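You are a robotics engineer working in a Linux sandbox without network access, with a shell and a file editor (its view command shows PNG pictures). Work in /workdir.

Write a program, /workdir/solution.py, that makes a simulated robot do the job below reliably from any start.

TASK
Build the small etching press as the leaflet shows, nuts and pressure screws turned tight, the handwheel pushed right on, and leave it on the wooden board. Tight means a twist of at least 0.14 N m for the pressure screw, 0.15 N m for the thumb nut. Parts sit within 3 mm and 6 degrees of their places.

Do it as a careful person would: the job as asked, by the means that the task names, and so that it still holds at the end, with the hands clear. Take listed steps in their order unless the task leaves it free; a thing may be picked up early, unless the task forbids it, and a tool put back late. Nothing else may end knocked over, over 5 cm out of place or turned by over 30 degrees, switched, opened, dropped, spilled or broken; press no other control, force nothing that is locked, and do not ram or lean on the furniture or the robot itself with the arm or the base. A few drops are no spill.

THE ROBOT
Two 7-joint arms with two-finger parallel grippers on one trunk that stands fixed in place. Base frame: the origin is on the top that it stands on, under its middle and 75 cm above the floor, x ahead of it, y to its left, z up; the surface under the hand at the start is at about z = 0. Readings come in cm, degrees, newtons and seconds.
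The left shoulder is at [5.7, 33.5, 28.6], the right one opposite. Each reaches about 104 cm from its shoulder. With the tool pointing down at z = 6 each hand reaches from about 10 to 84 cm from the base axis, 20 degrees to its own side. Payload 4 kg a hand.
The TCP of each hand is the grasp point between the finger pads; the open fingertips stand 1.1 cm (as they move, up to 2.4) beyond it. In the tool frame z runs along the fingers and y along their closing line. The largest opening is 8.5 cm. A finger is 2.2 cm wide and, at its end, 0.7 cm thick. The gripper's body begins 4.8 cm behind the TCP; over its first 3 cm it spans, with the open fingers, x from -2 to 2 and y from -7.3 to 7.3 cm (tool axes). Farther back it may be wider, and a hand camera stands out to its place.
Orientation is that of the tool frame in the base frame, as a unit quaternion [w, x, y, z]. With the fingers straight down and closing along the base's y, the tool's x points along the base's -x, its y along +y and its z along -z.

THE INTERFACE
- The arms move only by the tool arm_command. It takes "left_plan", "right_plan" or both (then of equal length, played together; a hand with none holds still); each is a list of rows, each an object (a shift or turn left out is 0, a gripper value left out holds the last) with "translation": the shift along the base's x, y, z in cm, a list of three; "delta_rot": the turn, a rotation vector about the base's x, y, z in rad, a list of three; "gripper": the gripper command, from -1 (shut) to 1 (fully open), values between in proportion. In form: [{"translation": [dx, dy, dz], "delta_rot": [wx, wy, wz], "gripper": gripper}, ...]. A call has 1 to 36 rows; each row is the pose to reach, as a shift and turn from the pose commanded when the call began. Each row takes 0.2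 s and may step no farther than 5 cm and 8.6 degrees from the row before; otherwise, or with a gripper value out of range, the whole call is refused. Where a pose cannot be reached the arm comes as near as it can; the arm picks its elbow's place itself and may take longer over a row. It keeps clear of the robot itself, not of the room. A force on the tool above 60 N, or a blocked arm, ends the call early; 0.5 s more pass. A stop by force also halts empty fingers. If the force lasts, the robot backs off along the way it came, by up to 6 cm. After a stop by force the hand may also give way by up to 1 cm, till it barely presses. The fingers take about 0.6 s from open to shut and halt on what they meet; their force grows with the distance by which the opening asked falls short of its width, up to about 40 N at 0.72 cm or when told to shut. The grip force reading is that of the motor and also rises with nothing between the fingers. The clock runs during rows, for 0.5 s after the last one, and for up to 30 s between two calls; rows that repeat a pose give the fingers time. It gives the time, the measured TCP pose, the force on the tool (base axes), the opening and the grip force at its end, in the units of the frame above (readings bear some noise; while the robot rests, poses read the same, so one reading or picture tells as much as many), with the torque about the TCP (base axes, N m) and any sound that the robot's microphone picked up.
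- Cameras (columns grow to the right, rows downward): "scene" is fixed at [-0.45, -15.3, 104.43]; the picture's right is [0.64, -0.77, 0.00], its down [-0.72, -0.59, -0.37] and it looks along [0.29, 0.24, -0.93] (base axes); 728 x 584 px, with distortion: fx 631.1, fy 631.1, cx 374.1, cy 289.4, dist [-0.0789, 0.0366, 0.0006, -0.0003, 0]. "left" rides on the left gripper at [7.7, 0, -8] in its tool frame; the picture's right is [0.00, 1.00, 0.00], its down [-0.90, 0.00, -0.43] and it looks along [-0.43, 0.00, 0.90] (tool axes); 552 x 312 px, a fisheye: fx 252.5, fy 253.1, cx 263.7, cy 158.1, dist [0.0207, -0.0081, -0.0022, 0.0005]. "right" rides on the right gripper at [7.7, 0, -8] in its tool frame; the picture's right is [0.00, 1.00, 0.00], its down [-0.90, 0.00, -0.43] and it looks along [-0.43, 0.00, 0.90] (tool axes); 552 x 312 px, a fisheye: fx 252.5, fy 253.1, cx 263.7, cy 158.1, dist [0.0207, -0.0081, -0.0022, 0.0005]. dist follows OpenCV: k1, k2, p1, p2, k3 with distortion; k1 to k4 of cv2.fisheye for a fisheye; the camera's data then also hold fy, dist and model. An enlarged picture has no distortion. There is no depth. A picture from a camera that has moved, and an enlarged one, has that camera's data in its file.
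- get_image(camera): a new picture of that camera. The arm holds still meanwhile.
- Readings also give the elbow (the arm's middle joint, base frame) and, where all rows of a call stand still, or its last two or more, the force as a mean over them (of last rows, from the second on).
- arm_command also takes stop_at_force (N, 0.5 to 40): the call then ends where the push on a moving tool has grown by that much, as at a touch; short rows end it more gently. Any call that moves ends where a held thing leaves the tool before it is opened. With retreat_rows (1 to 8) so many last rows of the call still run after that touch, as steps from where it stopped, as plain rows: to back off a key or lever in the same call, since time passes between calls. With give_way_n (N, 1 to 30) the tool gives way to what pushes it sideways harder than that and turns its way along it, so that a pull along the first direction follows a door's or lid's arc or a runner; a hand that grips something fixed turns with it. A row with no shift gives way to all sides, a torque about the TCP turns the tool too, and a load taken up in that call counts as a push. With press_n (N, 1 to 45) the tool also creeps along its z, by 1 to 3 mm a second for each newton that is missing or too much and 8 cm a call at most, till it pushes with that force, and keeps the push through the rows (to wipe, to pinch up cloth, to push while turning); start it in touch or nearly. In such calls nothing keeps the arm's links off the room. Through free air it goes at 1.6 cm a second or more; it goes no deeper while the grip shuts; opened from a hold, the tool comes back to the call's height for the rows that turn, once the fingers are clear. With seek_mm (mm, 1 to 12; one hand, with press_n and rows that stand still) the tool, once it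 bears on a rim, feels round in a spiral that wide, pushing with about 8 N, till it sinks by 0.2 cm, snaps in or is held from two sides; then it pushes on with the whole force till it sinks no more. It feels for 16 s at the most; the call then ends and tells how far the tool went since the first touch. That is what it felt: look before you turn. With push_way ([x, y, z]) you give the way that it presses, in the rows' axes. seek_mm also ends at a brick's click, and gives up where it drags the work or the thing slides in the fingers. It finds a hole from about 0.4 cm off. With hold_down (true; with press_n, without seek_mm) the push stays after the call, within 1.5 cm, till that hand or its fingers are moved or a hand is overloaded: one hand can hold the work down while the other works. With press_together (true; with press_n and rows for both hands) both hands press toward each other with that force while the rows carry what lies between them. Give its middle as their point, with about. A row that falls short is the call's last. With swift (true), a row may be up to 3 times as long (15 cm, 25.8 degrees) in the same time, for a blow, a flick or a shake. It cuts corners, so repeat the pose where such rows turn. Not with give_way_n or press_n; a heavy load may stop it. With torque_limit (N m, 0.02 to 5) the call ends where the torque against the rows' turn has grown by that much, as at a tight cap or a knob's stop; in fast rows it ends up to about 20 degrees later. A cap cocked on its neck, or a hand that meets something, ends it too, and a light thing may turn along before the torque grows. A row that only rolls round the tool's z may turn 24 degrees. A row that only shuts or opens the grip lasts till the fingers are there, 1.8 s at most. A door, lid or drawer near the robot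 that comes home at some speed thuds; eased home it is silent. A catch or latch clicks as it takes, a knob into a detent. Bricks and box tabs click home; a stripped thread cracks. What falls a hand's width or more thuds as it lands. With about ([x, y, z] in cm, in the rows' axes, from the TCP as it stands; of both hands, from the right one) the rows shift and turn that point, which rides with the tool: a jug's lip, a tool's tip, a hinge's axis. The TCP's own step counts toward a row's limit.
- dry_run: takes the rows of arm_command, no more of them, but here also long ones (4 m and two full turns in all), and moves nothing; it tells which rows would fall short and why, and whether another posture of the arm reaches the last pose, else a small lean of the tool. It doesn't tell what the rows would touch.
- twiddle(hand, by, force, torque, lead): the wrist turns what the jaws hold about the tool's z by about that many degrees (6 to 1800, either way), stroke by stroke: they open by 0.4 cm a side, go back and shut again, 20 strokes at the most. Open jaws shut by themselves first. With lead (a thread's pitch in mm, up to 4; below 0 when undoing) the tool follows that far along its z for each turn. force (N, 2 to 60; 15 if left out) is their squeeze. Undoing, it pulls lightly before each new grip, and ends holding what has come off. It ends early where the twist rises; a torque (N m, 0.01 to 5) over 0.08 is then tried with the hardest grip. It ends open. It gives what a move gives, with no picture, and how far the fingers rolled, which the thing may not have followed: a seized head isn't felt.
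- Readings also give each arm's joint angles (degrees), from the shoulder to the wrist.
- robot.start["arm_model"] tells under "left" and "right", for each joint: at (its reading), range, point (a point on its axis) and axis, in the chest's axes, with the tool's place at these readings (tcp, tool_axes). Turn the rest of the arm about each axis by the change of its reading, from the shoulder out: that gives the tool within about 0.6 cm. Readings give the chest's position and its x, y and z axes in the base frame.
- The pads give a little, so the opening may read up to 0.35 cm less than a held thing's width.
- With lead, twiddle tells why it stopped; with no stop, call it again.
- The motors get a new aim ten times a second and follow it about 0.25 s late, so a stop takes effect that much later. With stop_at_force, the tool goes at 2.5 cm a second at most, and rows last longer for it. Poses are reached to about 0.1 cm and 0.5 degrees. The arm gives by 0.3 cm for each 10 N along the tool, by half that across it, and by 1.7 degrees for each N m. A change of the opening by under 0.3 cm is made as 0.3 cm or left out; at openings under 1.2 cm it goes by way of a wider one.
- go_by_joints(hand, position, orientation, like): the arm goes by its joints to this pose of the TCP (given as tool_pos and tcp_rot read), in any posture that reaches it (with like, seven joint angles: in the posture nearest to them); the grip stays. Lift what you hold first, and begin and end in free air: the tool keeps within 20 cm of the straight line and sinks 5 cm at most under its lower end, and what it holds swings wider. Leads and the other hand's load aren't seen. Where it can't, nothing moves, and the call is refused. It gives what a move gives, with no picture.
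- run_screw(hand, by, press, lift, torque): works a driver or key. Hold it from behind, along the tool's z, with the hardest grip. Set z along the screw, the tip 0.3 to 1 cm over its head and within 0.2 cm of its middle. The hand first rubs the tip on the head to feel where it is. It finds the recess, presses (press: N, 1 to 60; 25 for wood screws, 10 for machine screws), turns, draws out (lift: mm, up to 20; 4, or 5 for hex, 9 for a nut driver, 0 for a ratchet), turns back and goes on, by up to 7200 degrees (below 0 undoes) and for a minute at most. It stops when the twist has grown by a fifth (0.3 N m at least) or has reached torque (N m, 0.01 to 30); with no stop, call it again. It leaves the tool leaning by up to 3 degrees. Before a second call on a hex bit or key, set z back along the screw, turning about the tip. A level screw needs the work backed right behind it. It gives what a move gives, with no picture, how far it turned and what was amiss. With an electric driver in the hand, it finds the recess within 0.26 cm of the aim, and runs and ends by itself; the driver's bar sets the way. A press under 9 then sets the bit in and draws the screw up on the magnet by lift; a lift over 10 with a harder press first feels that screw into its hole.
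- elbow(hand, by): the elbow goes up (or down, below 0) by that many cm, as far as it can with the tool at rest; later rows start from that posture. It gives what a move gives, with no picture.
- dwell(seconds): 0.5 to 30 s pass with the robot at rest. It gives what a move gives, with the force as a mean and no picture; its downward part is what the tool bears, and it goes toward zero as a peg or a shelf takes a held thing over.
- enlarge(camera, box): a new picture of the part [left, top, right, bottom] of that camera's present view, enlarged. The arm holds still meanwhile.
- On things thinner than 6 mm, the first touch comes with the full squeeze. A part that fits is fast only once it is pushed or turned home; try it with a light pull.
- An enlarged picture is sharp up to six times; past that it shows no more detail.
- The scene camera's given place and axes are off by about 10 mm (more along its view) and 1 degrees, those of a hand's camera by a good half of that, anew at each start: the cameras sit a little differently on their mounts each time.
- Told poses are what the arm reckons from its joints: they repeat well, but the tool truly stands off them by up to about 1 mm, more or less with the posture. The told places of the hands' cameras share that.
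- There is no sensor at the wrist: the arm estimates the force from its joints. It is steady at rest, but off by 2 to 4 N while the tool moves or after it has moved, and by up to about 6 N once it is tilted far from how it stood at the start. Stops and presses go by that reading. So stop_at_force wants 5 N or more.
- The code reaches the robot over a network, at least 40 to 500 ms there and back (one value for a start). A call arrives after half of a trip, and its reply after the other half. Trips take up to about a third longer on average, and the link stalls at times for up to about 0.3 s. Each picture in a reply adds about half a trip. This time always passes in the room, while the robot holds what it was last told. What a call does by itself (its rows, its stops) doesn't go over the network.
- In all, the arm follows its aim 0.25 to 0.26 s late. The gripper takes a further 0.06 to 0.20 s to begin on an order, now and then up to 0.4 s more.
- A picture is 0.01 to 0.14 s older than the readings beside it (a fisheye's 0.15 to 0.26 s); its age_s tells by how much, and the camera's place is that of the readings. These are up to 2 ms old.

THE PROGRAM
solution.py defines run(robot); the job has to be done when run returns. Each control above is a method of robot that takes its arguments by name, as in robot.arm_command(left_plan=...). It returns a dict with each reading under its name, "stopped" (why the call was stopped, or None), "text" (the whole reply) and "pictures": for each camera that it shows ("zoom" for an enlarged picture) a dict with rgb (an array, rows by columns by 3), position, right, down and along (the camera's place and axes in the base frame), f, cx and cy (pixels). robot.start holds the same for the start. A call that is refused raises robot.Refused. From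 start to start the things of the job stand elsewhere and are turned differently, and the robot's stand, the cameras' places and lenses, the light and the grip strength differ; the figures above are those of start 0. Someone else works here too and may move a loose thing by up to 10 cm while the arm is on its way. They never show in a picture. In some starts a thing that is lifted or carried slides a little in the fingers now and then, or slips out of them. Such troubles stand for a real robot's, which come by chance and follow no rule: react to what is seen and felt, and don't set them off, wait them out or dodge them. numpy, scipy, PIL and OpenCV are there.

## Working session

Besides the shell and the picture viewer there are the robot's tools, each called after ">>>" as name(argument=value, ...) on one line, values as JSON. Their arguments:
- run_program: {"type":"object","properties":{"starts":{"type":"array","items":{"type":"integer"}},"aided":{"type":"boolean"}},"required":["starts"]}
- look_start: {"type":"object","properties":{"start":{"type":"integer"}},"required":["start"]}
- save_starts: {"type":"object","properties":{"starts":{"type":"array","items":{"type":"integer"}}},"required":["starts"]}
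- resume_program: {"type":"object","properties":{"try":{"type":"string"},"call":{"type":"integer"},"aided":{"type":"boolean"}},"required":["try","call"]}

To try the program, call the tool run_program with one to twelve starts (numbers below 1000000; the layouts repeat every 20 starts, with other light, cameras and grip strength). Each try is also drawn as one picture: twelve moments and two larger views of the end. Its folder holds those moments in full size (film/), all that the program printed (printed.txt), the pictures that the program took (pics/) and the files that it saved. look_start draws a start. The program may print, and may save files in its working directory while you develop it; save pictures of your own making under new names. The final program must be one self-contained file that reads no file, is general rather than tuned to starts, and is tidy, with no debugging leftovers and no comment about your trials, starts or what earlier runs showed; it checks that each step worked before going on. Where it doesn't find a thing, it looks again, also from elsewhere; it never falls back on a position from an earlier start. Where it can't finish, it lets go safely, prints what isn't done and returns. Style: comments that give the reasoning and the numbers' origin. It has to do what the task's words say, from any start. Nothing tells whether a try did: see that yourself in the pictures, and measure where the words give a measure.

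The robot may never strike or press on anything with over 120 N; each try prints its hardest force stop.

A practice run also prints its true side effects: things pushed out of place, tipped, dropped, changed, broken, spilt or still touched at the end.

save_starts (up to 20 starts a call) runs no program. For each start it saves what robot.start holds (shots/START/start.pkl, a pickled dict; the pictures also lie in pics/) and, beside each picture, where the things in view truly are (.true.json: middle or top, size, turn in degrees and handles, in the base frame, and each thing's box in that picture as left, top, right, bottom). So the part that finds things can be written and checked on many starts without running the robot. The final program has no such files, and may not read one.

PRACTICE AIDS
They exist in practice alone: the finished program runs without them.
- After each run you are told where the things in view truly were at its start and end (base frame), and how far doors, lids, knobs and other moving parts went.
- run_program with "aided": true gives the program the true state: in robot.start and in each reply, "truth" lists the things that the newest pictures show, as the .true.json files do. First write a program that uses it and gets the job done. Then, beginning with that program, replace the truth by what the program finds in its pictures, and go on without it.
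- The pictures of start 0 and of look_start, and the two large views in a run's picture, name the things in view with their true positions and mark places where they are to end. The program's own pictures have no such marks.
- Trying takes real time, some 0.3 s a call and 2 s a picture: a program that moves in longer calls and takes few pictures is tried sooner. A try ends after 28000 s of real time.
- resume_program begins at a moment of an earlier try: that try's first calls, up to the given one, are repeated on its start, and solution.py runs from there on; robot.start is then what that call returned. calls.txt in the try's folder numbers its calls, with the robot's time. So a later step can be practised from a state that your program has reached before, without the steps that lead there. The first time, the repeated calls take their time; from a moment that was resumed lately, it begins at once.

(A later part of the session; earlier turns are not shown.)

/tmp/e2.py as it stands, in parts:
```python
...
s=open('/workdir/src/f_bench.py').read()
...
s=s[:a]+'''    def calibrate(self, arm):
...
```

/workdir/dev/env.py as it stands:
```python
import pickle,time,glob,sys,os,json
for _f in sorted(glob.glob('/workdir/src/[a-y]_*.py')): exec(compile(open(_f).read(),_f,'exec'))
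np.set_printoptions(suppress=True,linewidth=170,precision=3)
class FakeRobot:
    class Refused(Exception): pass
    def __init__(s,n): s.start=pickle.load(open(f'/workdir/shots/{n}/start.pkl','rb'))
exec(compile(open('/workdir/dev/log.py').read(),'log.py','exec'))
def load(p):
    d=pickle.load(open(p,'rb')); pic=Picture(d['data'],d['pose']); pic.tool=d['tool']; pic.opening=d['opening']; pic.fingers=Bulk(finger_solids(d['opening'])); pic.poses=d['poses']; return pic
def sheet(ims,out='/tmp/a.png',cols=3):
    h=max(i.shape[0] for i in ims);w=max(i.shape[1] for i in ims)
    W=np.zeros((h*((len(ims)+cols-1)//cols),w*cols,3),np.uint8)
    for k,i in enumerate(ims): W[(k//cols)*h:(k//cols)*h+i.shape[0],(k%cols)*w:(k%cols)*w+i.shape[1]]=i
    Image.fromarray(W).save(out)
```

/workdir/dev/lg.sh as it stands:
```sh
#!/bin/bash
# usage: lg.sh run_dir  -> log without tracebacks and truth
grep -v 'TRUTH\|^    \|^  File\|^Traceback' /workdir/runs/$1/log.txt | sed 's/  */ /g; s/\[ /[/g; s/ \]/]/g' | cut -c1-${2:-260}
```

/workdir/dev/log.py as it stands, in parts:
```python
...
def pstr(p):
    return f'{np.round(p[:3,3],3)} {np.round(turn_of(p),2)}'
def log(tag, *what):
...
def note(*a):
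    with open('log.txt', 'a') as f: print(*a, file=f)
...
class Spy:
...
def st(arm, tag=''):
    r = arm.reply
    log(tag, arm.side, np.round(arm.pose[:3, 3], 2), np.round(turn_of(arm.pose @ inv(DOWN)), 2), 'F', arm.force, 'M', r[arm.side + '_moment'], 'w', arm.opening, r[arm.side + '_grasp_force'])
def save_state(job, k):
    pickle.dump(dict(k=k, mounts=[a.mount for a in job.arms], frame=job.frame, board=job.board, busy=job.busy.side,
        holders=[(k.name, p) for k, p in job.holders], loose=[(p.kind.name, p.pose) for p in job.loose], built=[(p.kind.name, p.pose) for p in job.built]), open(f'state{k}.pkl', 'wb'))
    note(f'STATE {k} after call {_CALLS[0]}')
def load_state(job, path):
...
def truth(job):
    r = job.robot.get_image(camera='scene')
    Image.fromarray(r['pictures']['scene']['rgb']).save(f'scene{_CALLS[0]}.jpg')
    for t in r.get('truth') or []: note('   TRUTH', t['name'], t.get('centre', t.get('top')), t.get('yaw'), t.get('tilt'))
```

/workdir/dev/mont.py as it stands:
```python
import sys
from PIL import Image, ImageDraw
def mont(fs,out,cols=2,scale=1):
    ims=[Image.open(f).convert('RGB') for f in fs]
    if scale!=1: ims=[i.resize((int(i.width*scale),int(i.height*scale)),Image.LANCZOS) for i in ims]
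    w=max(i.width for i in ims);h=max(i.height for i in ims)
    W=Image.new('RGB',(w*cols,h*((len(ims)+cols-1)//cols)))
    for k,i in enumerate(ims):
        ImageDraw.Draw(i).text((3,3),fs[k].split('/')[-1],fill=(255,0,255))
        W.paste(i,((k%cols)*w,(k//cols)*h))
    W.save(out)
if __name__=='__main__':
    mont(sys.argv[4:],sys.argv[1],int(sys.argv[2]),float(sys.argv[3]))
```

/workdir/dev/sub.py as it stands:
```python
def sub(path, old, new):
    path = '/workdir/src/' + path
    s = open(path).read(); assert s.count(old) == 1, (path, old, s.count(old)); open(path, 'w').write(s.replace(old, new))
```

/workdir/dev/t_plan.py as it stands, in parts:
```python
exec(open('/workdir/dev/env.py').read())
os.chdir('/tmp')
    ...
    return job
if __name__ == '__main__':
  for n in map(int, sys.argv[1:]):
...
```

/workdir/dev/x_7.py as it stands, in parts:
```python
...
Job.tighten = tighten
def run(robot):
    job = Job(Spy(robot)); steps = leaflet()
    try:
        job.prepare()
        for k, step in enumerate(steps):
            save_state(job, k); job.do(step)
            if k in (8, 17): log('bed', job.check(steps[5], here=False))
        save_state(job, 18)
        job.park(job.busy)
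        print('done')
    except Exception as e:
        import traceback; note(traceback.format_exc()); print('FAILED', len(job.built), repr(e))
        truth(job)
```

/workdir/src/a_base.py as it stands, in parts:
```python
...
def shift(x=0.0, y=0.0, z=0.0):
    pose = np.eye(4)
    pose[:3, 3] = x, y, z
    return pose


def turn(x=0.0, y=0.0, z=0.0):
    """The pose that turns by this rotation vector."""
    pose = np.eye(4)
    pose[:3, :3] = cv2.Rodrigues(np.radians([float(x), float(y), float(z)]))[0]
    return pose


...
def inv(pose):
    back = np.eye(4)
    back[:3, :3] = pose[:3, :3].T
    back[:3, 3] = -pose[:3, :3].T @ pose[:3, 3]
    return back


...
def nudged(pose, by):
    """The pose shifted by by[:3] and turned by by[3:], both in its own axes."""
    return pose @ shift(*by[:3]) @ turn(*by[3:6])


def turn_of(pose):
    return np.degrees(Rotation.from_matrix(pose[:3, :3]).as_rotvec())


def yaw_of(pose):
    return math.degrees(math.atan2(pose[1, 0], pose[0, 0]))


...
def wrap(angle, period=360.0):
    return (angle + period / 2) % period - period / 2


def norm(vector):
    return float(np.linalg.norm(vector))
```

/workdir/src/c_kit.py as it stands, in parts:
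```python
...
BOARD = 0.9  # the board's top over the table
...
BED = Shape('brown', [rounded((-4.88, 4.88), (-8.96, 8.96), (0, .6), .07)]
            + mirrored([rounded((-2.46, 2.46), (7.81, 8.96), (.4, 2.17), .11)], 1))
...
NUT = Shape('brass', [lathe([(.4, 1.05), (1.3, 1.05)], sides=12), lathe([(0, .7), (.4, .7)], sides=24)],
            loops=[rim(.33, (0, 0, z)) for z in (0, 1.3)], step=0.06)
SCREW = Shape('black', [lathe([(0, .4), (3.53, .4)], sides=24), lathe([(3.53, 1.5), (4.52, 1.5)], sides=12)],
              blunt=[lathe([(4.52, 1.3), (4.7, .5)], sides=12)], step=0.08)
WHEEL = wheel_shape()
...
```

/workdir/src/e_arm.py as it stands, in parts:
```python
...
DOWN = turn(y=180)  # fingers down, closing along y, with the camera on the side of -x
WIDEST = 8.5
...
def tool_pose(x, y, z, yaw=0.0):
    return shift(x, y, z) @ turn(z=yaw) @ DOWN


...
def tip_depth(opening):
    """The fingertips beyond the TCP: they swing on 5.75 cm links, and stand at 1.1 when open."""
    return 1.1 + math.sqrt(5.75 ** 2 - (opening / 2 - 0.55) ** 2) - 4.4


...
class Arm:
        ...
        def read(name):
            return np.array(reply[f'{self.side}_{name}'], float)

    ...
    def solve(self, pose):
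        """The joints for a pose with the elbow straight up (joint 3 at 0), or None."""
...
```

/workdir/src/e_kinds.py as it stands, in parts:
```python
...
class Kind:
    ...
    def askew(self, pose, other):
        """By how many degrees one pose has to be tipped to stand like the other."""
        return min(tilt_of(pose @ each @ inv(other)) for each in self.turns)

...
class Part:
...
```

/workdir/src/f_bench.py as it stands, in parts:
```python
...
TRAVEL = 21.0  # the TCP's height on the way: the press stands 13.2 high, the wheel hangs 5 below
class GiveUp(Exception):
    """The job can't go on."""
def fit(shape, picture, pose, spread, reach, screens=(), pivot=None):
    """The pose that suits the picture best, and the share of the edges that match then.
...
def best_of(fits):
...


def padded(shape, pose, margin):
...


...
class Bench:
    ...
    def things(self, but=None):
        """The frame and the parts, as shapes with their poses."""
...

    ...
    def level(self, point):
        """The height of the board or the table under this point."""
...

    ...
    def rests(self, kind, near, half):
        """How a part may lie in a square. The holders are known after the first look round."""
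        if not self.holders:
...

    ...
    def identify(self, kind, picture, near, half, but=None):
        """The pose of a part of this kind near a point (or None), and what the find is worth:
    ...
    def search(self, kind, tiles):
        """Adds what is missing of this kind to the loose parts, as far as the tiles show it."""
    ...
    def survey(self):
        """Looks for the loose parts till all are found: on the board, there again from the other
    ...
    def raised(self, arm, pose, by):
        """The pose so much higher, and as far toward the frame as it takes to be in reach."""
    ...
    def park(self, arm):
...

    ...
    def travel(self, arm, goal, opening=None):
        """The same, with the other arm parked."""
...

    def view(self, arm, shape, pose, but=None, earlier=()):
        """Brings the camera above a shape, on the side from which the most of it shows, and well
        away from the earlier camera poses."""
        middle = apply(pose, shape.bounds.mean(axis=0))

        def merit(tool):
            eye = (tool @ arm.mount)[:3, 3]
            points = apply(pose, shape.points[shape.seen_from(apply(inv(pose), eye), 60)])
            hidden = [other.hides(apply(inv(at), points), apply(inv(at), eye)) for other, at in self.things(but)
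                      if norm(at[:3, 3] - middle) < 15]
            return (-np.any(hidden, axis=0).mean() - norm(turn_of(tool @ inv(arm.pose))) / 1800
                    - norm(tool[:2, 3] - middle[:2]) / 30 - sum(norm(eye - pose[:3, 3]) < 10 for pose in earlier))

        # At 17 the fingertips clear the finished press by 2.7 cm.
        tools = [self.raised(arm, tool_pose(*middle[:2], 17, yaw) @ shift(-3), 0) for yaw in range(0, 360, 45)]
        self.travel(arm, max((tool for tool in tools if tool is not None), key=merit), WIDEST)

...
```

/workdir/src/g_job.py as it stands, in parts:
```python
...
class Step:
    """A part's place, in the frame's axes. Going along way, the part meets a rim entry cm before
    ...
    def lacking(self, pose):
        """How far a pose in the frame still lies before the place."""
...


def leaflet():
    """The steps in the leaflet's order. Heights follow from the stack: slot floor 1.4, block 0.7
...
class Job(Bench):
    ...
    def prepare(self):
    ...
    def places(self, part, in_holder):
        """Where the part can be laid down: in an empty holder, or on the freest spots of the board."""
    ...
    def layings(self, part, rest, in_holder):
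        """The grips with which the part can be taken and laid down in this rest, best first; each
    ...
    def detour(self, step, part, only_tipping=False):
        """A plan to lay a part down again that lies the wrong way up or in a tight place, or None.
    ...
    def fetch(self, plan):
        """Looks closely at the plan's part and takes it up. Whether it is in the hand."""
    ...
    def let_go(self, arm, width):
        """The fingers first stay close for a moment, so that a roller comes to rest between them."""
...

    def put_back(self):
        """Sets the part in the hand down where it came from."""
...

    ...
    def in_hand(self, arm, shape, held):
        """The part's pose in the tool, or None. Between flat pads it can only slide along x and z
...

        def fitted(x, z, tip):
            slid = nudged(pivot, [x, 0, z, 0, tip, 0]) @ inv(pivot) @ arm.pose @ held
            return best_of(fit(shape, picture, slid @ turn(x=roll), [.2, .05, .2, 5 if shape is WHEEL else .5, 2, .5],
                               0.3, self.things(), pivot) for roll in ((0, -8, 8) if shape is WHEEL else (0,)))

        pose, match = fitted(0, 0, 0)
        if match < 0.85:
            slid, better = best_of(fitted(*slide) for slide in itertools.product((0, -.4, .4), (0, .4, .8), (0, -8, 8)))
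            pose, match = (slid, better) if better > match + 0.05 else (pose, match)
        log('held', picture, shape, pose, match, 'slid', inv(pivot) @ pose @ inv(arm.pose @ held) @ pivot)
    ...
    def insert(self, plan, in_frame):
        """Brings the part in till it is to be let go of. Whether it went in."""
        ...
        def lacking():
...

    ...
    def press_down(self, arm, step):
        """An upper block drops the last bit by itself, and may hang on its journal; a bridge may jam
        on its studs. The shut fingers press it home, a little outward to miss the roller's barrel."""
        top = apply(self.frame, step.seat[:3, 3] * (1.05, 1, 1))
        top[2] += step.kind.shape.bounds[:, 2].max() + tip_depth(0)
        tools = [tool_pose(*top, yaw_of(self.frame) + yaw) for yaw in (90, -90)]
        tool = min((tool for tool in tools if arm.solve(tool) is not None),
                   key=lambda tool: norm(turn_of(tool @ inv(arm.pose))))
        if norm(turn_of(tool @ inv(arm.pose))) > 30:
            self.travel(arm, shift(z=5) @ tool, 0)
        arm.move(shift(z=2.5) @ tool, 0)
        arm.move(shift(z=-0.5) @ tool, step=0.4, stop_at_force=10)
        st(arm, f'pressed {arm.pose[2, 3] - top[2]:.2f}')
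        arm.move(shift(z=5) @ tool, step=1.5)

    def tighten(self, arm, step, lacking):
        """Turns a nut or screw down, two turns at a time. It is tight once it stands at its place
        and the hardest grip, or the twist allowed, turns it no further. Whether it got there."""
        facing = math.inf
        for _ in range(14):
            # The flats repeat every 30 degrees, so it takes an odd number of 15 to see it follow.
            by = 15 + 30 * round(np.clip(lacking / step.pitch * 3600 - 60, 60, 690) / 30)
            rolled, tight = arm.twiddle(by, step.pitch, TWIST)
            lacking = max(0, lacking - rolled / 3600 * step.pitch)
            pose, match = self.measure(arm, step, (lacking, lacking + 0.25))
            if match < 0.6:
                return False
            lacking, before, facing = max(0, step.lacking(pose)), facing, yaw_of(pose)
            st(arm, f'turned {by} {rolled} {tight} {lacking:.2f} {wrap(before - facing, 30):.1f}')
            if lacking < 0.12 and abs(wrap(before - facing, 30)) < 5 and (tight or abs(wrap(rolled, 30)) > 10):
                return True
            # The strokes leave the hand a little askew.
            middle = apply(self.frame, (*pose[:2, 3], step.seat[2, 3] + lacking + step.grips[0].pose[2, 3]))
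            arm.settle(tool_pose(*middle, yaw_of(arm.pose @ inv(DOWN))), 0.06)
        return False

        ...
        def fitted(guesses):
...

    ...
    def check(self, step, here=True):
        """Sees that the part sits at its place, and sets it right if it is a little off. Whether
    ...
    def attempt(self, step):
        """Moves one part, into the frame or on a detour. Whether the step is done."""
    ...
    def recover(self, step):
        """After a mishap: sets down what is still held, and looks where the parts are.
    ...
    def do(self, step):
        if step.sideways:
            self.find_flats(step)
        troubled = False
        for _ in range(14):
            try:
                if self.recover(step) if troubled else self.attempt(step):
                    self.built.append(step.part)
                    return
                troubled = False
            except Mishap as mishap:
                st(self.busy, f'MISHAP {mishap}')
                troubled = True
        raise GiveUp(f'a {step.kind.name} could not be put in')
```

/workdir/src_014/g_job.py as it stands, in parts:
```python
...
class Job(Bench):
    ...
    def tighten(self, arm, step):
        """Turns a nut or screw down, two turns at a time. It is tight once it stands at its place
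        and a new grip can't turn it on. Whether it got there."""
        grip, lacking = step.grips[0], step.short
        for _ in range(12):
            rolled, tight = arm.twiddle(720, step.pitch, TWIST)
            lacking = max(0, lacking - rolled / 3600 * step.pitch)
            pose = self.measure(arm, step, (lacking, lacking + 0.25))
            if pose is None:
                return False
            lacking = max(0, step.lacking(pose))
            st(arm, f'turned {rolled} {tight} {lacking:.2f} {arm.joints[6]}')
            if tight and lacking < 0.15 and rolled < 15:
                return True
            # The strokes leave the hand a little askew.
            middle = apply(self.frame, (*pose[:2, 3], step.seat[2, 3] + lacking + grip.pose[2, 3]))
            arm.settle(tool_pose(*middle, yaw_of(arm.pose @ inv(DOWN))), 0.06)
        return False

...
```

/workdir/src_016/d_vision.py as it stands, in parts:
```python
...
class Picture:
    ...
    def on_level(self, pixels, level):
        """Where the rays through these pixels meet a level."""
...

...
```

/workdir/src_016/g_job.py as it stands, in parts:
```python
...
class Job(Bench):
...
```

```bash
cd /workdir && grep -H ' held ' runs/016_start*/log.txt | sed 's/  */ /g; s/\[ /[/g; s/ \]/]/g' | python3 -c "
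import sys,re
rows=[]
for l in sys.stdin:
    m=re.search(r'runs/(\S+)/log.txt.*\] ([\d.]+) slid (\[.*?\]) (\[.*?\]) -> (\S+)',l)
    if not m: print(l[:200]); continue
    rows.append((float(m[2]),m[3],m[4],m[1],m[5]))
rows.sort()
print(len(rows))
import numpy as np
print(np.percentile([r[0] for r in rows],[5,25,50,75,95]))
for r in rows[:22]: print(*r)
" | head -40
```

```text
runs/016_start32/log.txt: <102 arm_command> the right tool went since the first touch: [0.07, -0.04, -6.36] | stopped in row 3 (right hand): it sank and bears again, or is held from two sides; the com
runs/016_start33/log.txt: <64 arm_command> the right tool went since the first touch: [0.12, 0.01, -6.39] | stopped in row 3 (right hand): it sank and bears again, or is held from two sides; the comma
runs/016_start34/log.txt: <64 arm_command> the right tool went since the first touch: [0.05, 0.02, -6.38] | stopped in row 3 (right hand): it sank and bears again, or is held from two sides; the comma
runs/016_start35/log.txt: <64 arm_command> the right tool went since the first touch: [-0.01, -0.15, -6.21] | stopped in row 3 (right hand): it sank and bears again, or is held from two sides; the com
runs/016_start36/log.txt: <91 arm_command> the right tool went since the first touch: [-0.06, -0.15, -6.24] | stopped in row 3 (right hand): it sank and bears again, or is held from two sides; the com
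runs/016_start36/log.txt: <268 arm_command> the right tool went since the first touch: [-0.12, 0.08, -0.68] | stopped in row 3 (right hand): it sank and bears again, or is held from two sides; the com
runs/016_start36/log.txt: <303 arm_command> the right tool went since the first touch: [-0.3, -0.01, -1.83] | stopped in row 3 (right hand): it sank and bears again, or is held from two sides; the com
runs/016_start37/log.txt: <89 arm_command> the right tool went since the first touch: [0.1, -0.02, -6.37] | stopped in row 3 (right hand): it sank and bears again, or is held from two sides; the comma
runs/016_start37/log.txt: <240 arm_command> the right tool went since the first touch: [0.03, -0.04, -0.61] | stopped in row 3 (right hand): it sank and bears again, or is held from two sides; the com
runs/016_start38/log.txt: <64 arm_command> the right tool went since the first touch: [0.13, -0.02, -6.37] | stopped in row 3 (right hand): it sank and bears again, or is held from two sides; the comm
runs/016_start39/log.txt: <88 arm_command> the right tool went since the first touch: [0.06, -0.05, -6.38] | stopped in row 3 (right hand): it sank and bears again, or is held from two sides; the comm
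runs/016_start39/log.txt: <266 arm_command> stopped in row 3 (right hand): the held thing left the tool; the commanded pose is now the measured one

runs/016_start41/log.txt: <64 arm_command> the right tool went since the first touch: [0.1, -0.05, -6.4] | stopped in row 3 (right hand): it sank and bears again, or is held from two sides; the comman
runs/016_start44/log.txt: <91 arm_command> the right tool went since the first touch: [0.07, 0.03, -6.38] | stopped in row 3 (right hand): it sank and bears again, or is held from two sides; the comma
runs/016_start44/log.txt: <255 arm_command> the left tool went since the first touch: [-0.17, -0.02, -0.63] | stopped in row 3 (left hand): it sank and bears again, or is held from two sides; the comm
runs/016_start44/log.txt: <285 arm_command> the left tool went since the first touch: [-0.17, 0.02, -0.65] | stopped in row 3 (left hand): it sank and bears again, or is held from two sides; the comma
runs/016_start49/log.txt: <295 arm_command> the right tool went since the first touch: [0.09, 0.03, -0.68] | stopped in row 3 (right hand): it sank and bears again, or is held from two sides; the comm
224
[0.724   0.82125 0.8885  0.92225 0.947  ]
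0.61 [-0.109 0.017 0.056] [-0.13 -0.23 0.07] 016_start37 v075_held
0.655 [0.058 0.003 -0.01] [-0.13 -0.56 0.2] 016_start49 v036_held
0.668 [0.003 -0.006 0.015] [0.2 -2.55 -0.08] 016_start49 v103_held
0.679 [-0.051 0. 0.058] [-0.02 -0.11 0.08] 016_start41 v032_held
0.685 [-0.445 -0.021 0.195] [0.01 -7.28 0.01] 016_start40 v025_held
0.693 [-0.014 -0.011 0.078] [-0.23 0.49 -0.06] 016_start36 v080_held
0.698 [0.002 0.01 0.055] [-0.08 -0.36 -0.01] 016_start37 v031_held
0.704 [0.023 0.001 -0.018] [0.42 -0.3 0.01] 016_start49 v092_held
0.711 [-0.033 0.006 -0.036] [0.05 -0.43 -0.01] 016_start34 v035_held
0.714 [-0.066 0.011 0.038] [0.42 -0.3 0.04] 016_start49 v079_held
0.717 [-0.015 0.002 0.038] [-0.55 -0.11 0.18] 016_start34 v032_held
0.724 [0.004 0.009 -0.006] [0.02 -0.1 0.04] 016_start49 v033_held
0.724 [0.012 0.004 -0.067] [0.24 -0.55 -0.04] 016_start41 v054_held
0.727 [0.016 0.013 -0.005] [-0.02 -0.41 -0.14] 016_start37 v028_held
0.737 [-0.006 -0.021 -0.064] [0.02 0.06 0.05] 016_start32 v021_held
0.74 [0.419 -0.015 -0.508] [0.06 -3.37 -0.24] 016_start36 v035_held
0.748 [0.036 0.002 -0.059] [-0.15 -0.29 -0.1] 016_start49 v072_held
0.748 [0.117 -0.027 -0.224] [-0.02 -2.82 -0.31] 016_start49 v041_held
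0.749 [0.071 0.012 0.021] [0.06 -0.37 -0.04] 016_start37 v060_held
0.75 [0.035 0.011 -0.031] [-0.01 0.2 -0.11] 016_start37 v016_held
```

```bash
cd /workdir && cat > dev/t_held.py <<'E'
exec(open('/workdir/dev/env.py').read())
import re
os.chdir('/tmp')
def lines(run):
    k=None
    for l in open(f'/workdir/runs/{run}/log.txt'):
        if l.startswith('STATE'): k=int(l.split()[1])
        yield k, re.sub(r' +',' ',l).replace('[ ','[').replace(' ]',']')
def job_at(run,k):
    job=Job(FakeRobot(0)); load_state(job,f'/workdir/runs/{run}/state{k}.pkl'); return job
def vec(s): return np.array(s.strip('[]').split(),float)
class Still:
    def __init__(s,pic): s.pic=pic; s.pose=pic.tool; s.opening=pic.opening
    def look(s,pts): return s.pic
steps=leaflet()
def log(*a): LAST[:] = a
LAST=[]
if __name__=='__main__':
  for run in sys.argv[1:]:
    for k,l in lines(run):
        m=re.search(r'held .*\] ([\d.]+) slid (\[.*?\]) (\[.*?\]) -> (\S+)',l)
        if not m or float(m[1])>0.85: continue
        pic=load(f'/workdir/runs/{run}/{m[4]}.pkl'); job=job_at(run,k); arm=Still(pic)
        job.loose=[p for p in job.loose if p.kind is not steps[k].kind]
        pivot=arm.pose@shift(z=tip_depth(arm.opening)-0.5)
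        slid=shift(*vec(m[2]))@turn(*vec(m[3]))
        nominal=inv(pivot@slid@inv(pivot))@pic.poses[0]
        t=time.time(); held=job.in_hand(arm,steps[k].kind.shape,inv(arm.pose)@nominal)
        new=LAST[-1]
        if norm((new-slid)[:3,3])>0.05: print(run,m[4],steps[k].kind.name,m[1],m[2],m[3],'->',round(LAST[4],3),pstr(new),f'{time.time()-t:.1f}s',flush=True)
E
export OMP_NUM_THREADS=1; python3 dev/t_held.py 016_start{32,33,34,35,36,37} > /tmp/o1 2>&1 & python3 dev/t_held.py 016_start{38,39,40,41,44,49} >/tmp/o2 2>&1; wait; cat /tmp/o1 /tmp/o2
```

```text
016_start36 v035_held bridge 0.740 [0.419 -0.015 -0.508] [0.06 -3.37 -0.24] -> 0.955 [ 0.049 -0.022  0.05 ] [ 0.15  0.33 -0.16] 1.6s
016_start36 v080_held pressure screw 0.693 [-0.014 -0.011 0.078] [-0.23 0.49 -0.06] -> 0.798 [-0.084 -0.021  0.171] [-0.32 -0.54  0.  ] 1.1s
016_start41 v042_held thumb nut 0.774 [0.022 0.004 0.001] [-0.01 0.16 -0.06] -> 0.899 [-0.038  0.003  0.075] [-0.01 -0.71 -0.03] 1.1s
016_start44 v025_held upper roller 0.751 [-0.177 0.009 0.081] [-0.08 -1.74 -0.02] -> 0.942 [-0.132  0.022 -0.048] [-0.09  0.12  0.08] 2.0s
```

```bash
cd /workdir && dev/lg.sh 016_start49 200 | grep -A12 v041_held | head -30; python3 dev/mont.py /tmp/a.png 2 1.3 runs/016_start49/v041_held.jpg runs/016_start36/v080_held.jpg
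```

```text
[335|671s] held [32.218 15.945 12.783] [0.13 -3.16 0.19] 0.748 slid [0.117 -0.027 -0.224] [-0.02 -2.82 -0.31] -> v041_held
[336|671s] frame [26.797 16.142 0.907] [0.08 -0.06 -0.13] 0.889
[339|676s] off [-0.013 0.02 0.008] [0.274 -0.127 0.085]
[340|678s] in 0.24 right [32.41 16.16 10.33] [-0.11 2.75 -0.34] F [-1. -2.7 4.4] M [0.27, 0.0, 0.01] w 7.400 43.900
[343|682s] frame [26.806 16.151 0.893] [0.09 -0.07 -0.2] 0.865
[344|682s] measure [32.339 16.195 9.099] [0.4 0.69 -0.28] 0.942 [5.542 0.077 8.2] [0.31 0.75 -0.09] -> v042_measure
STATE 10 after call 344
[344|682s] plan bridge 2.525 right [40.077 -13.581 3.21] [0. -0.04 -0.12] 0.000
[348|690s] take [40.048 -13.499 1.967] [-0.01 0.29 -0.15] -> v043_take
[352|697s] shut right [40.02 -13.52 3.19] [0.11 0.57 -0.23] F [1.3 -1. 1.1] M [0.18, 0.25, 0.02] w 7.400 43.800
[357|706s] held [21.252 16.226 12.383] [0.18 0.02 -0.25] 0.911 slid [-0.066 -0.017 0.037] [-0.07 -0.21 -0.09] -> v044_held
[358|706s] frame [26.798 16.135 0.86] [0.11 -0.05 -0.19] 0.786
[362|713s] off [0.015 0.001 0.098] [-0.267 0.308 -0.177]
```

View /tmp/a.png

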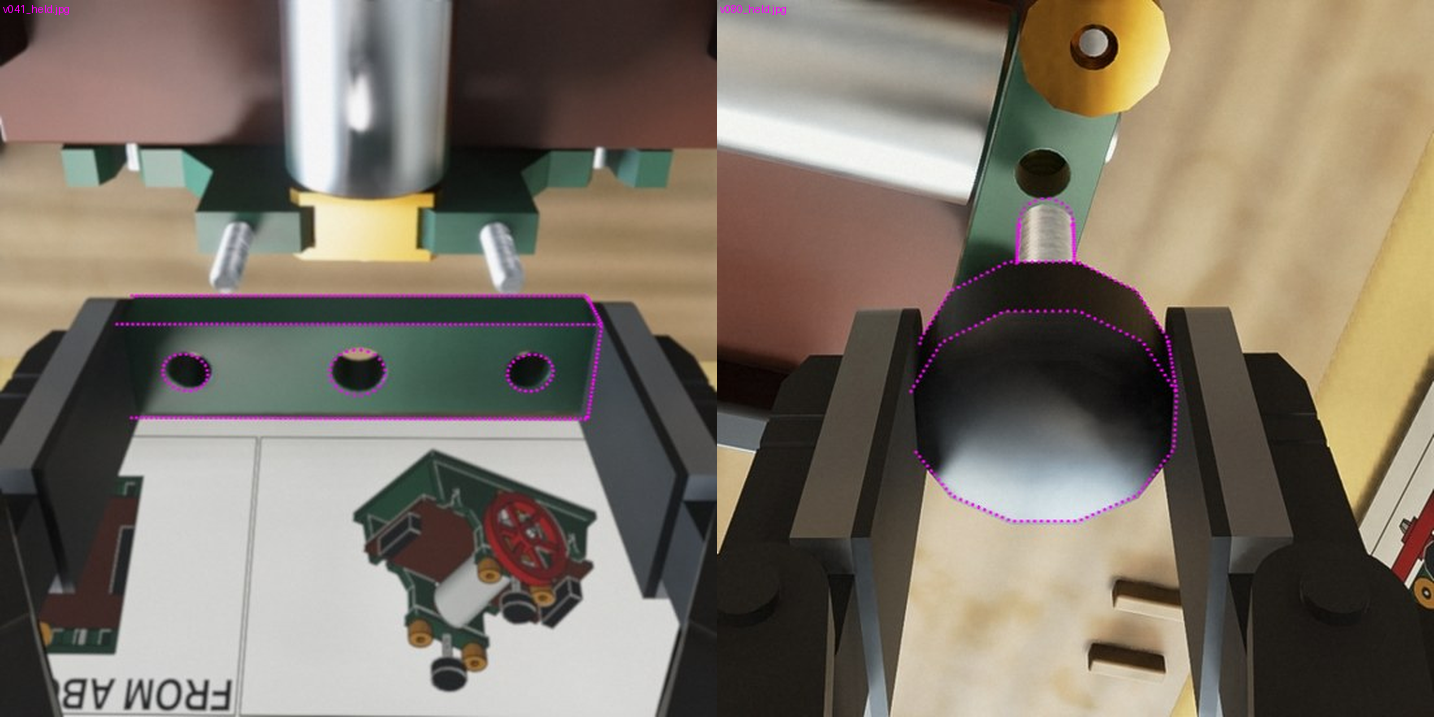

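```bash
cd /workdir && python3 - <<'E'
exec(open('dev/sub.py').read())
sub('g_job.py','''        def fitted(x, z, tip):
            slid = nudged(pivot, [x, 0, z, 0, tip, 0]) @ inv(pivot) @ arm.pose @ held
            return best_of(fit(shape, picture, slid @ turn(x=roll), [.2, .05, .2, 5 if shape is WHEEL else .5, 2, .5],
                               0.3, self.things(), pivot) for roll in ((0, -8, 8) if shape is WHEEL else (0,)))

        pose, match = fitted(0, 0, 0)
        if match < 0.85:
            slid, better = best_of(fitted(*slide) for slide in itertools.product((0, -.4, .4), (0, .4, .8), (0, -8, 8)))
''','''        def fitted(x, z, tip, reach):
            slid = nudged(pivot, [x, 0, z, 0, tip, 0]) @ inv(pivot) @ arm.pose @ held
            return best_of(fit(shape, picture, slid @ turn(x=roll), [.2, .05, .2, 5 if shape is WHEEL else .5, 2, .5],
                               reach, self.things(), pivot) for roll in ((0, -8, 8) if shape is WHEEL else (0,)))

        # With a short reach the fit can't stray to the edges of things in the background.
        pose, match = best_of(fitted(x, 0, 0, reach) for x, reach in ((0, .3), (0, .1), (-.1, .1), (.1, .1)))
        if match < 0.85:
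            slid, better = best_of(fitted(*slide, .3) for slide in itertools.product((0, -.4, .4), (0, .4, .8), (0, -8, 8)))
''')
E
sed -i 's/float(m\[1\])>0.85/float(m[1])>0.99/' dev/t_held.py
export OMP_NUM_THREADS=1; python3 dev/t_held.py 016_start{32,33,34,35,36,37} > /tmp/o1 2>&1 & python3 dev/t_held.py 016_start{38,39,40,41,44,49} >/tmp/o2 2>&1; wait; cat /tmp/o1 /tmp/o2
```

```text
016_start32 v061_held bridge 0.896 [-0.051 -0.005 0.086] [0.18 -0.6 -0.26] -> 0.901 [-0.019 -0.015  0.046] [ 0.37 -0.32 -0.13] 0.2s
016_start36 v035_held bridge 0.740 [0.419 -0.015 -0.508] [0.06 -3.37 -0.24] -> 0.955 [ 0.04  -0.021  0.06 ] [ 0.11  0.03 -0.18] 0.2s
016_start36 v080_held pressure screw 0.693 [-0.014 -0.011 0.078] [-0.23 0.49 -0.06] -> 0.763 [ 0.019 -0.008  0.   ] [-0.16 -0.55  0.02] 1.4s
016_start41 v042_held thumb nut 0.774 [0.022 0.004 0.001] [-0.01 0.16 -0.06] -> 0.899 [-0.038  0.003  0.075] [-0.01 -0.71 -0.03] 1.5s
016_start44 v025_held upper roller 0.751 [-0.177 0.009 0.081] [-0.08 -1.74 -0.02] -> 0.941 [-0.131  0.022 -0.049] [-0.08  0.12  0.08] 0.3s
016_start49 v041_held bridge 0.748 [0.117 -0.027 -0.224] [-0.02 -2.82 -0.31] -> 0.865 [-0.064 -0.013  0.059] [ 0.31 -0.18 -0.27] 0.2s
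```

```bash
cd /workdir && cat > dev/t_ident.py <<'E'
exec(open('/workdir/dev/t_held.py').read().split("if __name__")[0])
for run in sys.argv[1:]:
    n=0; tt=0
    for k,l in lines(run):
        m=re.search(r'\] (take|gone) .*-> (\S+)',l)
        if not m: continue
        pic=load(f'/workdir/runs/{run}/{m[2]}.pkl'); job=job_at(run,k); kind=steps[k].kind
        near=pic.poses[0][:3,3] if pic.poses else pic.on_level(pic.size/2,1.7)
        part=min((p for p in job.loose if p.kind is kind),key=lambda p:norm(p.pose[:3,3]-near))
        t=time.time(); pose,worth=job.identify(kind,pic,near+(.2,.2,0),1.5,part); tt=max(tt,time.time()-t); n+=1
        if pose is None or not pic.poses or norm((pose-pic.poses[0])[:3,3])>0.06 or kind.askew(pose,pic.poses[0])>3:
            print(run,m[2],kind.name,pic.poses and pstr(pic.poses[0]),'->',None if pose is None else pstr(pose),round(worth),flush=True)
    print(run,n,'tested',f'{tt:.1f}s max')
E
export OMP_NUM_THREADS=1; python3 dev/t_ident.py 016_start{32,33,34,35,36,37} > /tmp/o1 2>&1 & python3 dev/t_ident.py 016_start{38,39,40,41,44,49} >/tmp/o2 2>&1; wait; cat /tmp/o1 /tmp/o2
```

```text
016_start32 15 tested 1.1s max
016_start33 13 tested 0.9s max
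016_start34 15 tested 0.8s max
016_start35 7 tested 0.9s max
016_start36 18 tested 0.9s max
016_start37 18 tested 0.9s max
016_start38 v029_gone bearing block [] -> None 0
016_start38 13 tested 0.9s max
016_start39 v036_gone bearing block [] -> [31.941 -8.453  1.758] [-125.24    4.56  125.31] 501
016_start39 v041_gone bearing block [] -> [31.916 -8.455  1.763] [-125.29    4.51  125.34] 501
016_start39 v046_gone bearing block [] -> [31.913 -8.448  1.784] [-125.21    4.59  125.38] 518
016_start39 v051_gone bearing block [] -> [31.89  -8.462  1.763] [-125.16    4.54  125.45] 505
016_start39 v056_gone bearing block [] -> [31.937 -8.428  1.775] [-125.26    4.48  125.37] 505
016_start39 v061_gone bearing block [] -> [31.885 -8.445  1.762] [-125.23    4.5   125.4 ] 488
016_start39 14 tested 1.0s max
016_start40 v010_gone bearing block [] -> None 0
016_start40 v024_take guide roller [26.948 40.133  1.686] [ 0.01  0.05 -0.42] -> [26.803 40.095  2.342] [-0.01  0.45 -0.58] 332
016_start40 7 tested 0.9s max
016_start41 20 tested 0.9s max
016_start44 13 tested 0.9s max
016_start49 18 tested 1.0s max
```

```bash
cd /workdir && python3 - <<'E'
exec(open('dev/sub.py').read())
sub('g_job.py','''        tools = [tool_pose(*top, yaw_of(self.frame) + yaw) for yaw in (90, -90)]
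        tool = min((tool for tool in tools if arm.solve(tool) is not None),
                   key=lambda tool: norm(turn_of(tool @ inv(arm.pose))))
        if norm(turn_of(tool @ inv(arm.pose))) > 30:
''','''        tool = min((tool_pose(*top, yaw_of(self.frame) + yaw) for yaw in (90, -90)),
                   key=lambda tool: (arm.solve(tool) is None, norm(turn_of(tool @ inv(arm.pose)))))
        if norm(turn_of(tool @ inv(arm.pose))) > 30:
''')
sub('f_bench.py',"self.travel(arm, max((tool for tool in tools if tool is not None), key=merit), WIDEST)","self.travel(arm, max((tool for tool in tools if tool is not None), key=merit, default=None), WIDEST)")
sub('g_job.py',"        facing = math.inf\n","        facings = []\n")
sub('g_job.py','''            lacking, before, facing = max(0, step.lacking(pose)), facing, yaw_of(pose)
            st(arm, f'turned {by} {rolled} {tight} {lacking:.2f} {wrap(before - facing, 30):.1f}')
            if lacking < 0.12 and abs(wrap(before - facing, 30)) < 5 and (tight or abs(wrap(rolled, 30)) > 10):
                return True
''','''            lacking = max(0, step.lacking(pose))
            facings.append(yaw_of(pose))
            stood = len(facings) > 1 and abs(wrap(facings[-1] - facings[-2], 30)) < 5
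            st(arm, f'turned {by} {rolled} {tight} {lacking:.2f} {wrap(facings[-1], 30):.1f}')
            if stood and lacking < 0.12 and (tight or abs(wrap(rolled, 30)) > 10):
                return True
''')
sub('g_job.py','''        troubled = False
        for _ in range(14):
            try:
                if self.recover(step) if troubled else self.attempt(step):
                    self.built.append(step.part)
                    return
                troubled = False
            except Mishap as mishap:
                st(self.busy, f'MISHAP {mishap}')
                troubled = True
        raise GiveUp(f'a {step.kind.name} could not be put in')
''','''        troubled = False
        for _ in range(16):
            try:
                if self.recover(step) if troubled else self.attempt(step):
                    self.built.append(step.part)
                    return
                troubled = False
            except (Mishap, self.robot.Refused) as mishap:
                st(self.busy, f'MISHAP {mishap}')
                print(f'{step.kind.name}: {mishap}; looking again')
                troubled = True
        raise GiveUp(f'a {step.kind.name} could not be put in')

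    def build(self, steps):
        self.prepare()
        bed = next(step for step in steps if step.kind.shape is BED)
        for step in steps:
            st(self.busy, f'STEP {save_state(self, len(self.built))}')
            # The bed rolls at a touch until the first screw clamps it.
            if step.kind.shape is SCREW and self.built[-1].shape is NUT and not self.check(bed, here=False):
                raise GiveUp('the bed has left its place')
            self.do(step)
        if not self.check(bed, here=False) or self.level(self.frame[:3, 3]) != BOARD:
            raise GiveUp('the bed or the frame has left its place')

    def withdraw(self):
        """Sets down what is still held and takes the hands clear, as far as each of these goes."""
        if self.carried:
            with contextlib.suppress(Mishap, self.robot.Refused):
                self.put_back()
        for arm in self.arms:
            with contextlib.suppress(Mishap, self.robot.Refused):
                if arm.pose[2, 3] < TRAVEL and arm.opening < WIDEST - 0.8:
                    self.let_go(arm, arm.opening)
                self.park(arm)
''')
open('src/z_run.py','w').write('''def run(robot):
    job, steps = Job(robot), leaflet()
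    try:
        job.build(steps)
        print('The press is built.')
    except (GiveUp, Mishap, robot.Refused) as reason:
        left = ', '.join(step.kind.name for step in steps[len(job.built):])
        print(f'Not done: {reason}. Still to put in: {left or "nothing"}.')
    job.withdraw()
''')
open('dev/x_7.py','w').write('''def run(robot):
    job = Job(Spy(robot)); steps = leaflet()
    try:
        job.build(steps)
        save_state(job, 18)
        print('done')
    except Exception as e:
        import traceback; note(traceback.format_exc()); print('FAILED', len(job.built), repr(e))
        truth(job)
    job.withdraw()
''')
open('dev/x_10.py','w').write('''def spoil(job, step, rest):
    """lay a part of this step's kind down in a wrong rest"""
    kind = step.kind
    part = min((p for p in job.loose if p.kind is kind), key=lambda p: (round(kind.askew(p.pose, step.seat) / 90), abs(p.pose[1, 3] - job.frame[1, 3])))
    for grip, held, settled in itertools.islice(job.layings(part, rest, False), 6):
        plans = [job.plan(Step(kind.name, inv(job.frame) @ place @ held, .5, grips=[grip], settled=inv(job.frame) @ place @ settled), [part]) for place in job.places(part, False)]
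        plans = sorted(filter(None, plans), key=lambda p: p.cost)
        if plans: break
    else:
        note('NO SPOIL'); return None
    plan = plans[0]
    log('SPOIL', kind.name, plan.take @ inv(DOWN), job.frame @ plan.step.seat)
    if not job.fetch(plan): note('SPOIL fetch failed'); return None
    if not job.insert(plan, False): note('SPOIL insert failed'); job.put_back(); return None
    job.carried = None; job.let_go(plan.arm, plan.grip.width)
    return job.frame @ plan.step.part.pose
def mend(job, step, where):
    job.survey(); truth(job)
    part = min((p for p in job.loose if p.kind is step.kind), key=lambda p: norm((p.pose - where)[:3, 3]))
    log('FOUND', part.pose, where)
    for _ in range(5):
        others = [p for p in job.loose if p.kind is step.kind and norm((p.pose - where)[:3, 3]) > 2]
        class Only(Job):
            pass
        mine = min((p for p in job.loose if p.kind is step.kind), key=lambda p: norm((p.pose - where)[:3, 3]))
        if job.plan(step, [mine]):
            job.travel(job.busy, job.raised(job.busy, tool_pose(*mine.pose[:2, 3], 12, yaw_of(job.busy.pose @ inv(DOWN))), 0), WIDEST)
            picture = job.busy.look(padded(mine.shape, mine.pose, 1.5))
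            pose, _ = job.identify(mine.kind, picture, mine.pose[:3, 3], 1.5, mine)
            log('MENDED', picture, *([mine.shape, pose, step.kind.askew(pose, step.seat)] if pose is not None else ['LOST'])); return
        plan = job.detour(step, mine)
        if plan is None: note('NO DETOUR'); return
        job.choose = lambda s: plan
        job.attempt(step); del job.choose
        where = job.frame @ plan.step.part.pose if job.carried is None and mine not in job.loose else mine.pose
    note('NOT MENDED')
def run(robot):
    job = Job(Spy(robot)); steps = leaflet()
    pick = int(abs(robot.start['pictures']['scene']['position'][0]) * 100) % 3
    cases = [[(0, 2), (11, 2), (15, 1)], [(0, 3), (11, 1), (17, 2)], [(7, 2), (9, 1), (15, 0)]][pick]
    print('cases', cases)
    try:
        job.prepare(); save_state(job, 0)
        for k, rest in cases:
            s = steps[k]
            try:
                if (k, rest) == (11, 1):
                    where = spoil(job, s, s.kind.rests[2])
                    if where is not None:
                        job.loose.append(Part(s.kind, where))
                        where = spoil(job, Step('thumb nut', inv(job.frame) @ where, 1), s.kind.rests[1])
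                else: where = spoil(job, s, s.kind.rests[rest])
                if where is not None: mend(job, s, where)
            except Mishap as e:
                note('MISHAP', e); job.recover(s)
        print('done')
    except Exception as e:
        import traceback; note(traceback.format_exc()); print('FAILED', repr(e))
    truth(job)
    job.withdraw()
''')
E
grep -n 'log(\|st(' src/*.py | grep -v '^[^ ]* *\(log\|st\)(' | grep -v 'list(\|best(\|np.log\|hypot\|dist' ; dev/build.sh dev/log.py dev/x_10.py; python3 - <<'E'
import pickle
for n in range(20):
    s=pickle.load(open(f'/workdir/shots/{n}/start.pkl','rb')); print(n,int(abs(s['pictures']['scene']['position'][0])*100)%3,end='; ')
E
```

```text
src/d_vision.py:89:def adjust(shape, picture, in_camera, spread, reach, screens):
src/f_bench.py:21:    by, match = adjust(shape, picture, lambda x: to_camera @ nudged(pivot, x) @ from_pivot, spread,
src/f_bench.py:76:            if arm.off(goal) > 1 or abs(arm.joints - joints).max() > 70: log('joints', arm.side, goal @ inv(DOWN), arm.joints, joints.round(), arm.off(goal))
1833 solution.py
0 0; 1 0; 2 0; 3 2; 4 1; 5 0; 6 0; 7 2; 8 2; 9 2; 10 2; 11 0; 12 1; 13 2; 14 2; 15 2; 16 2; 17 2; 18 2; 19 2; 
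```

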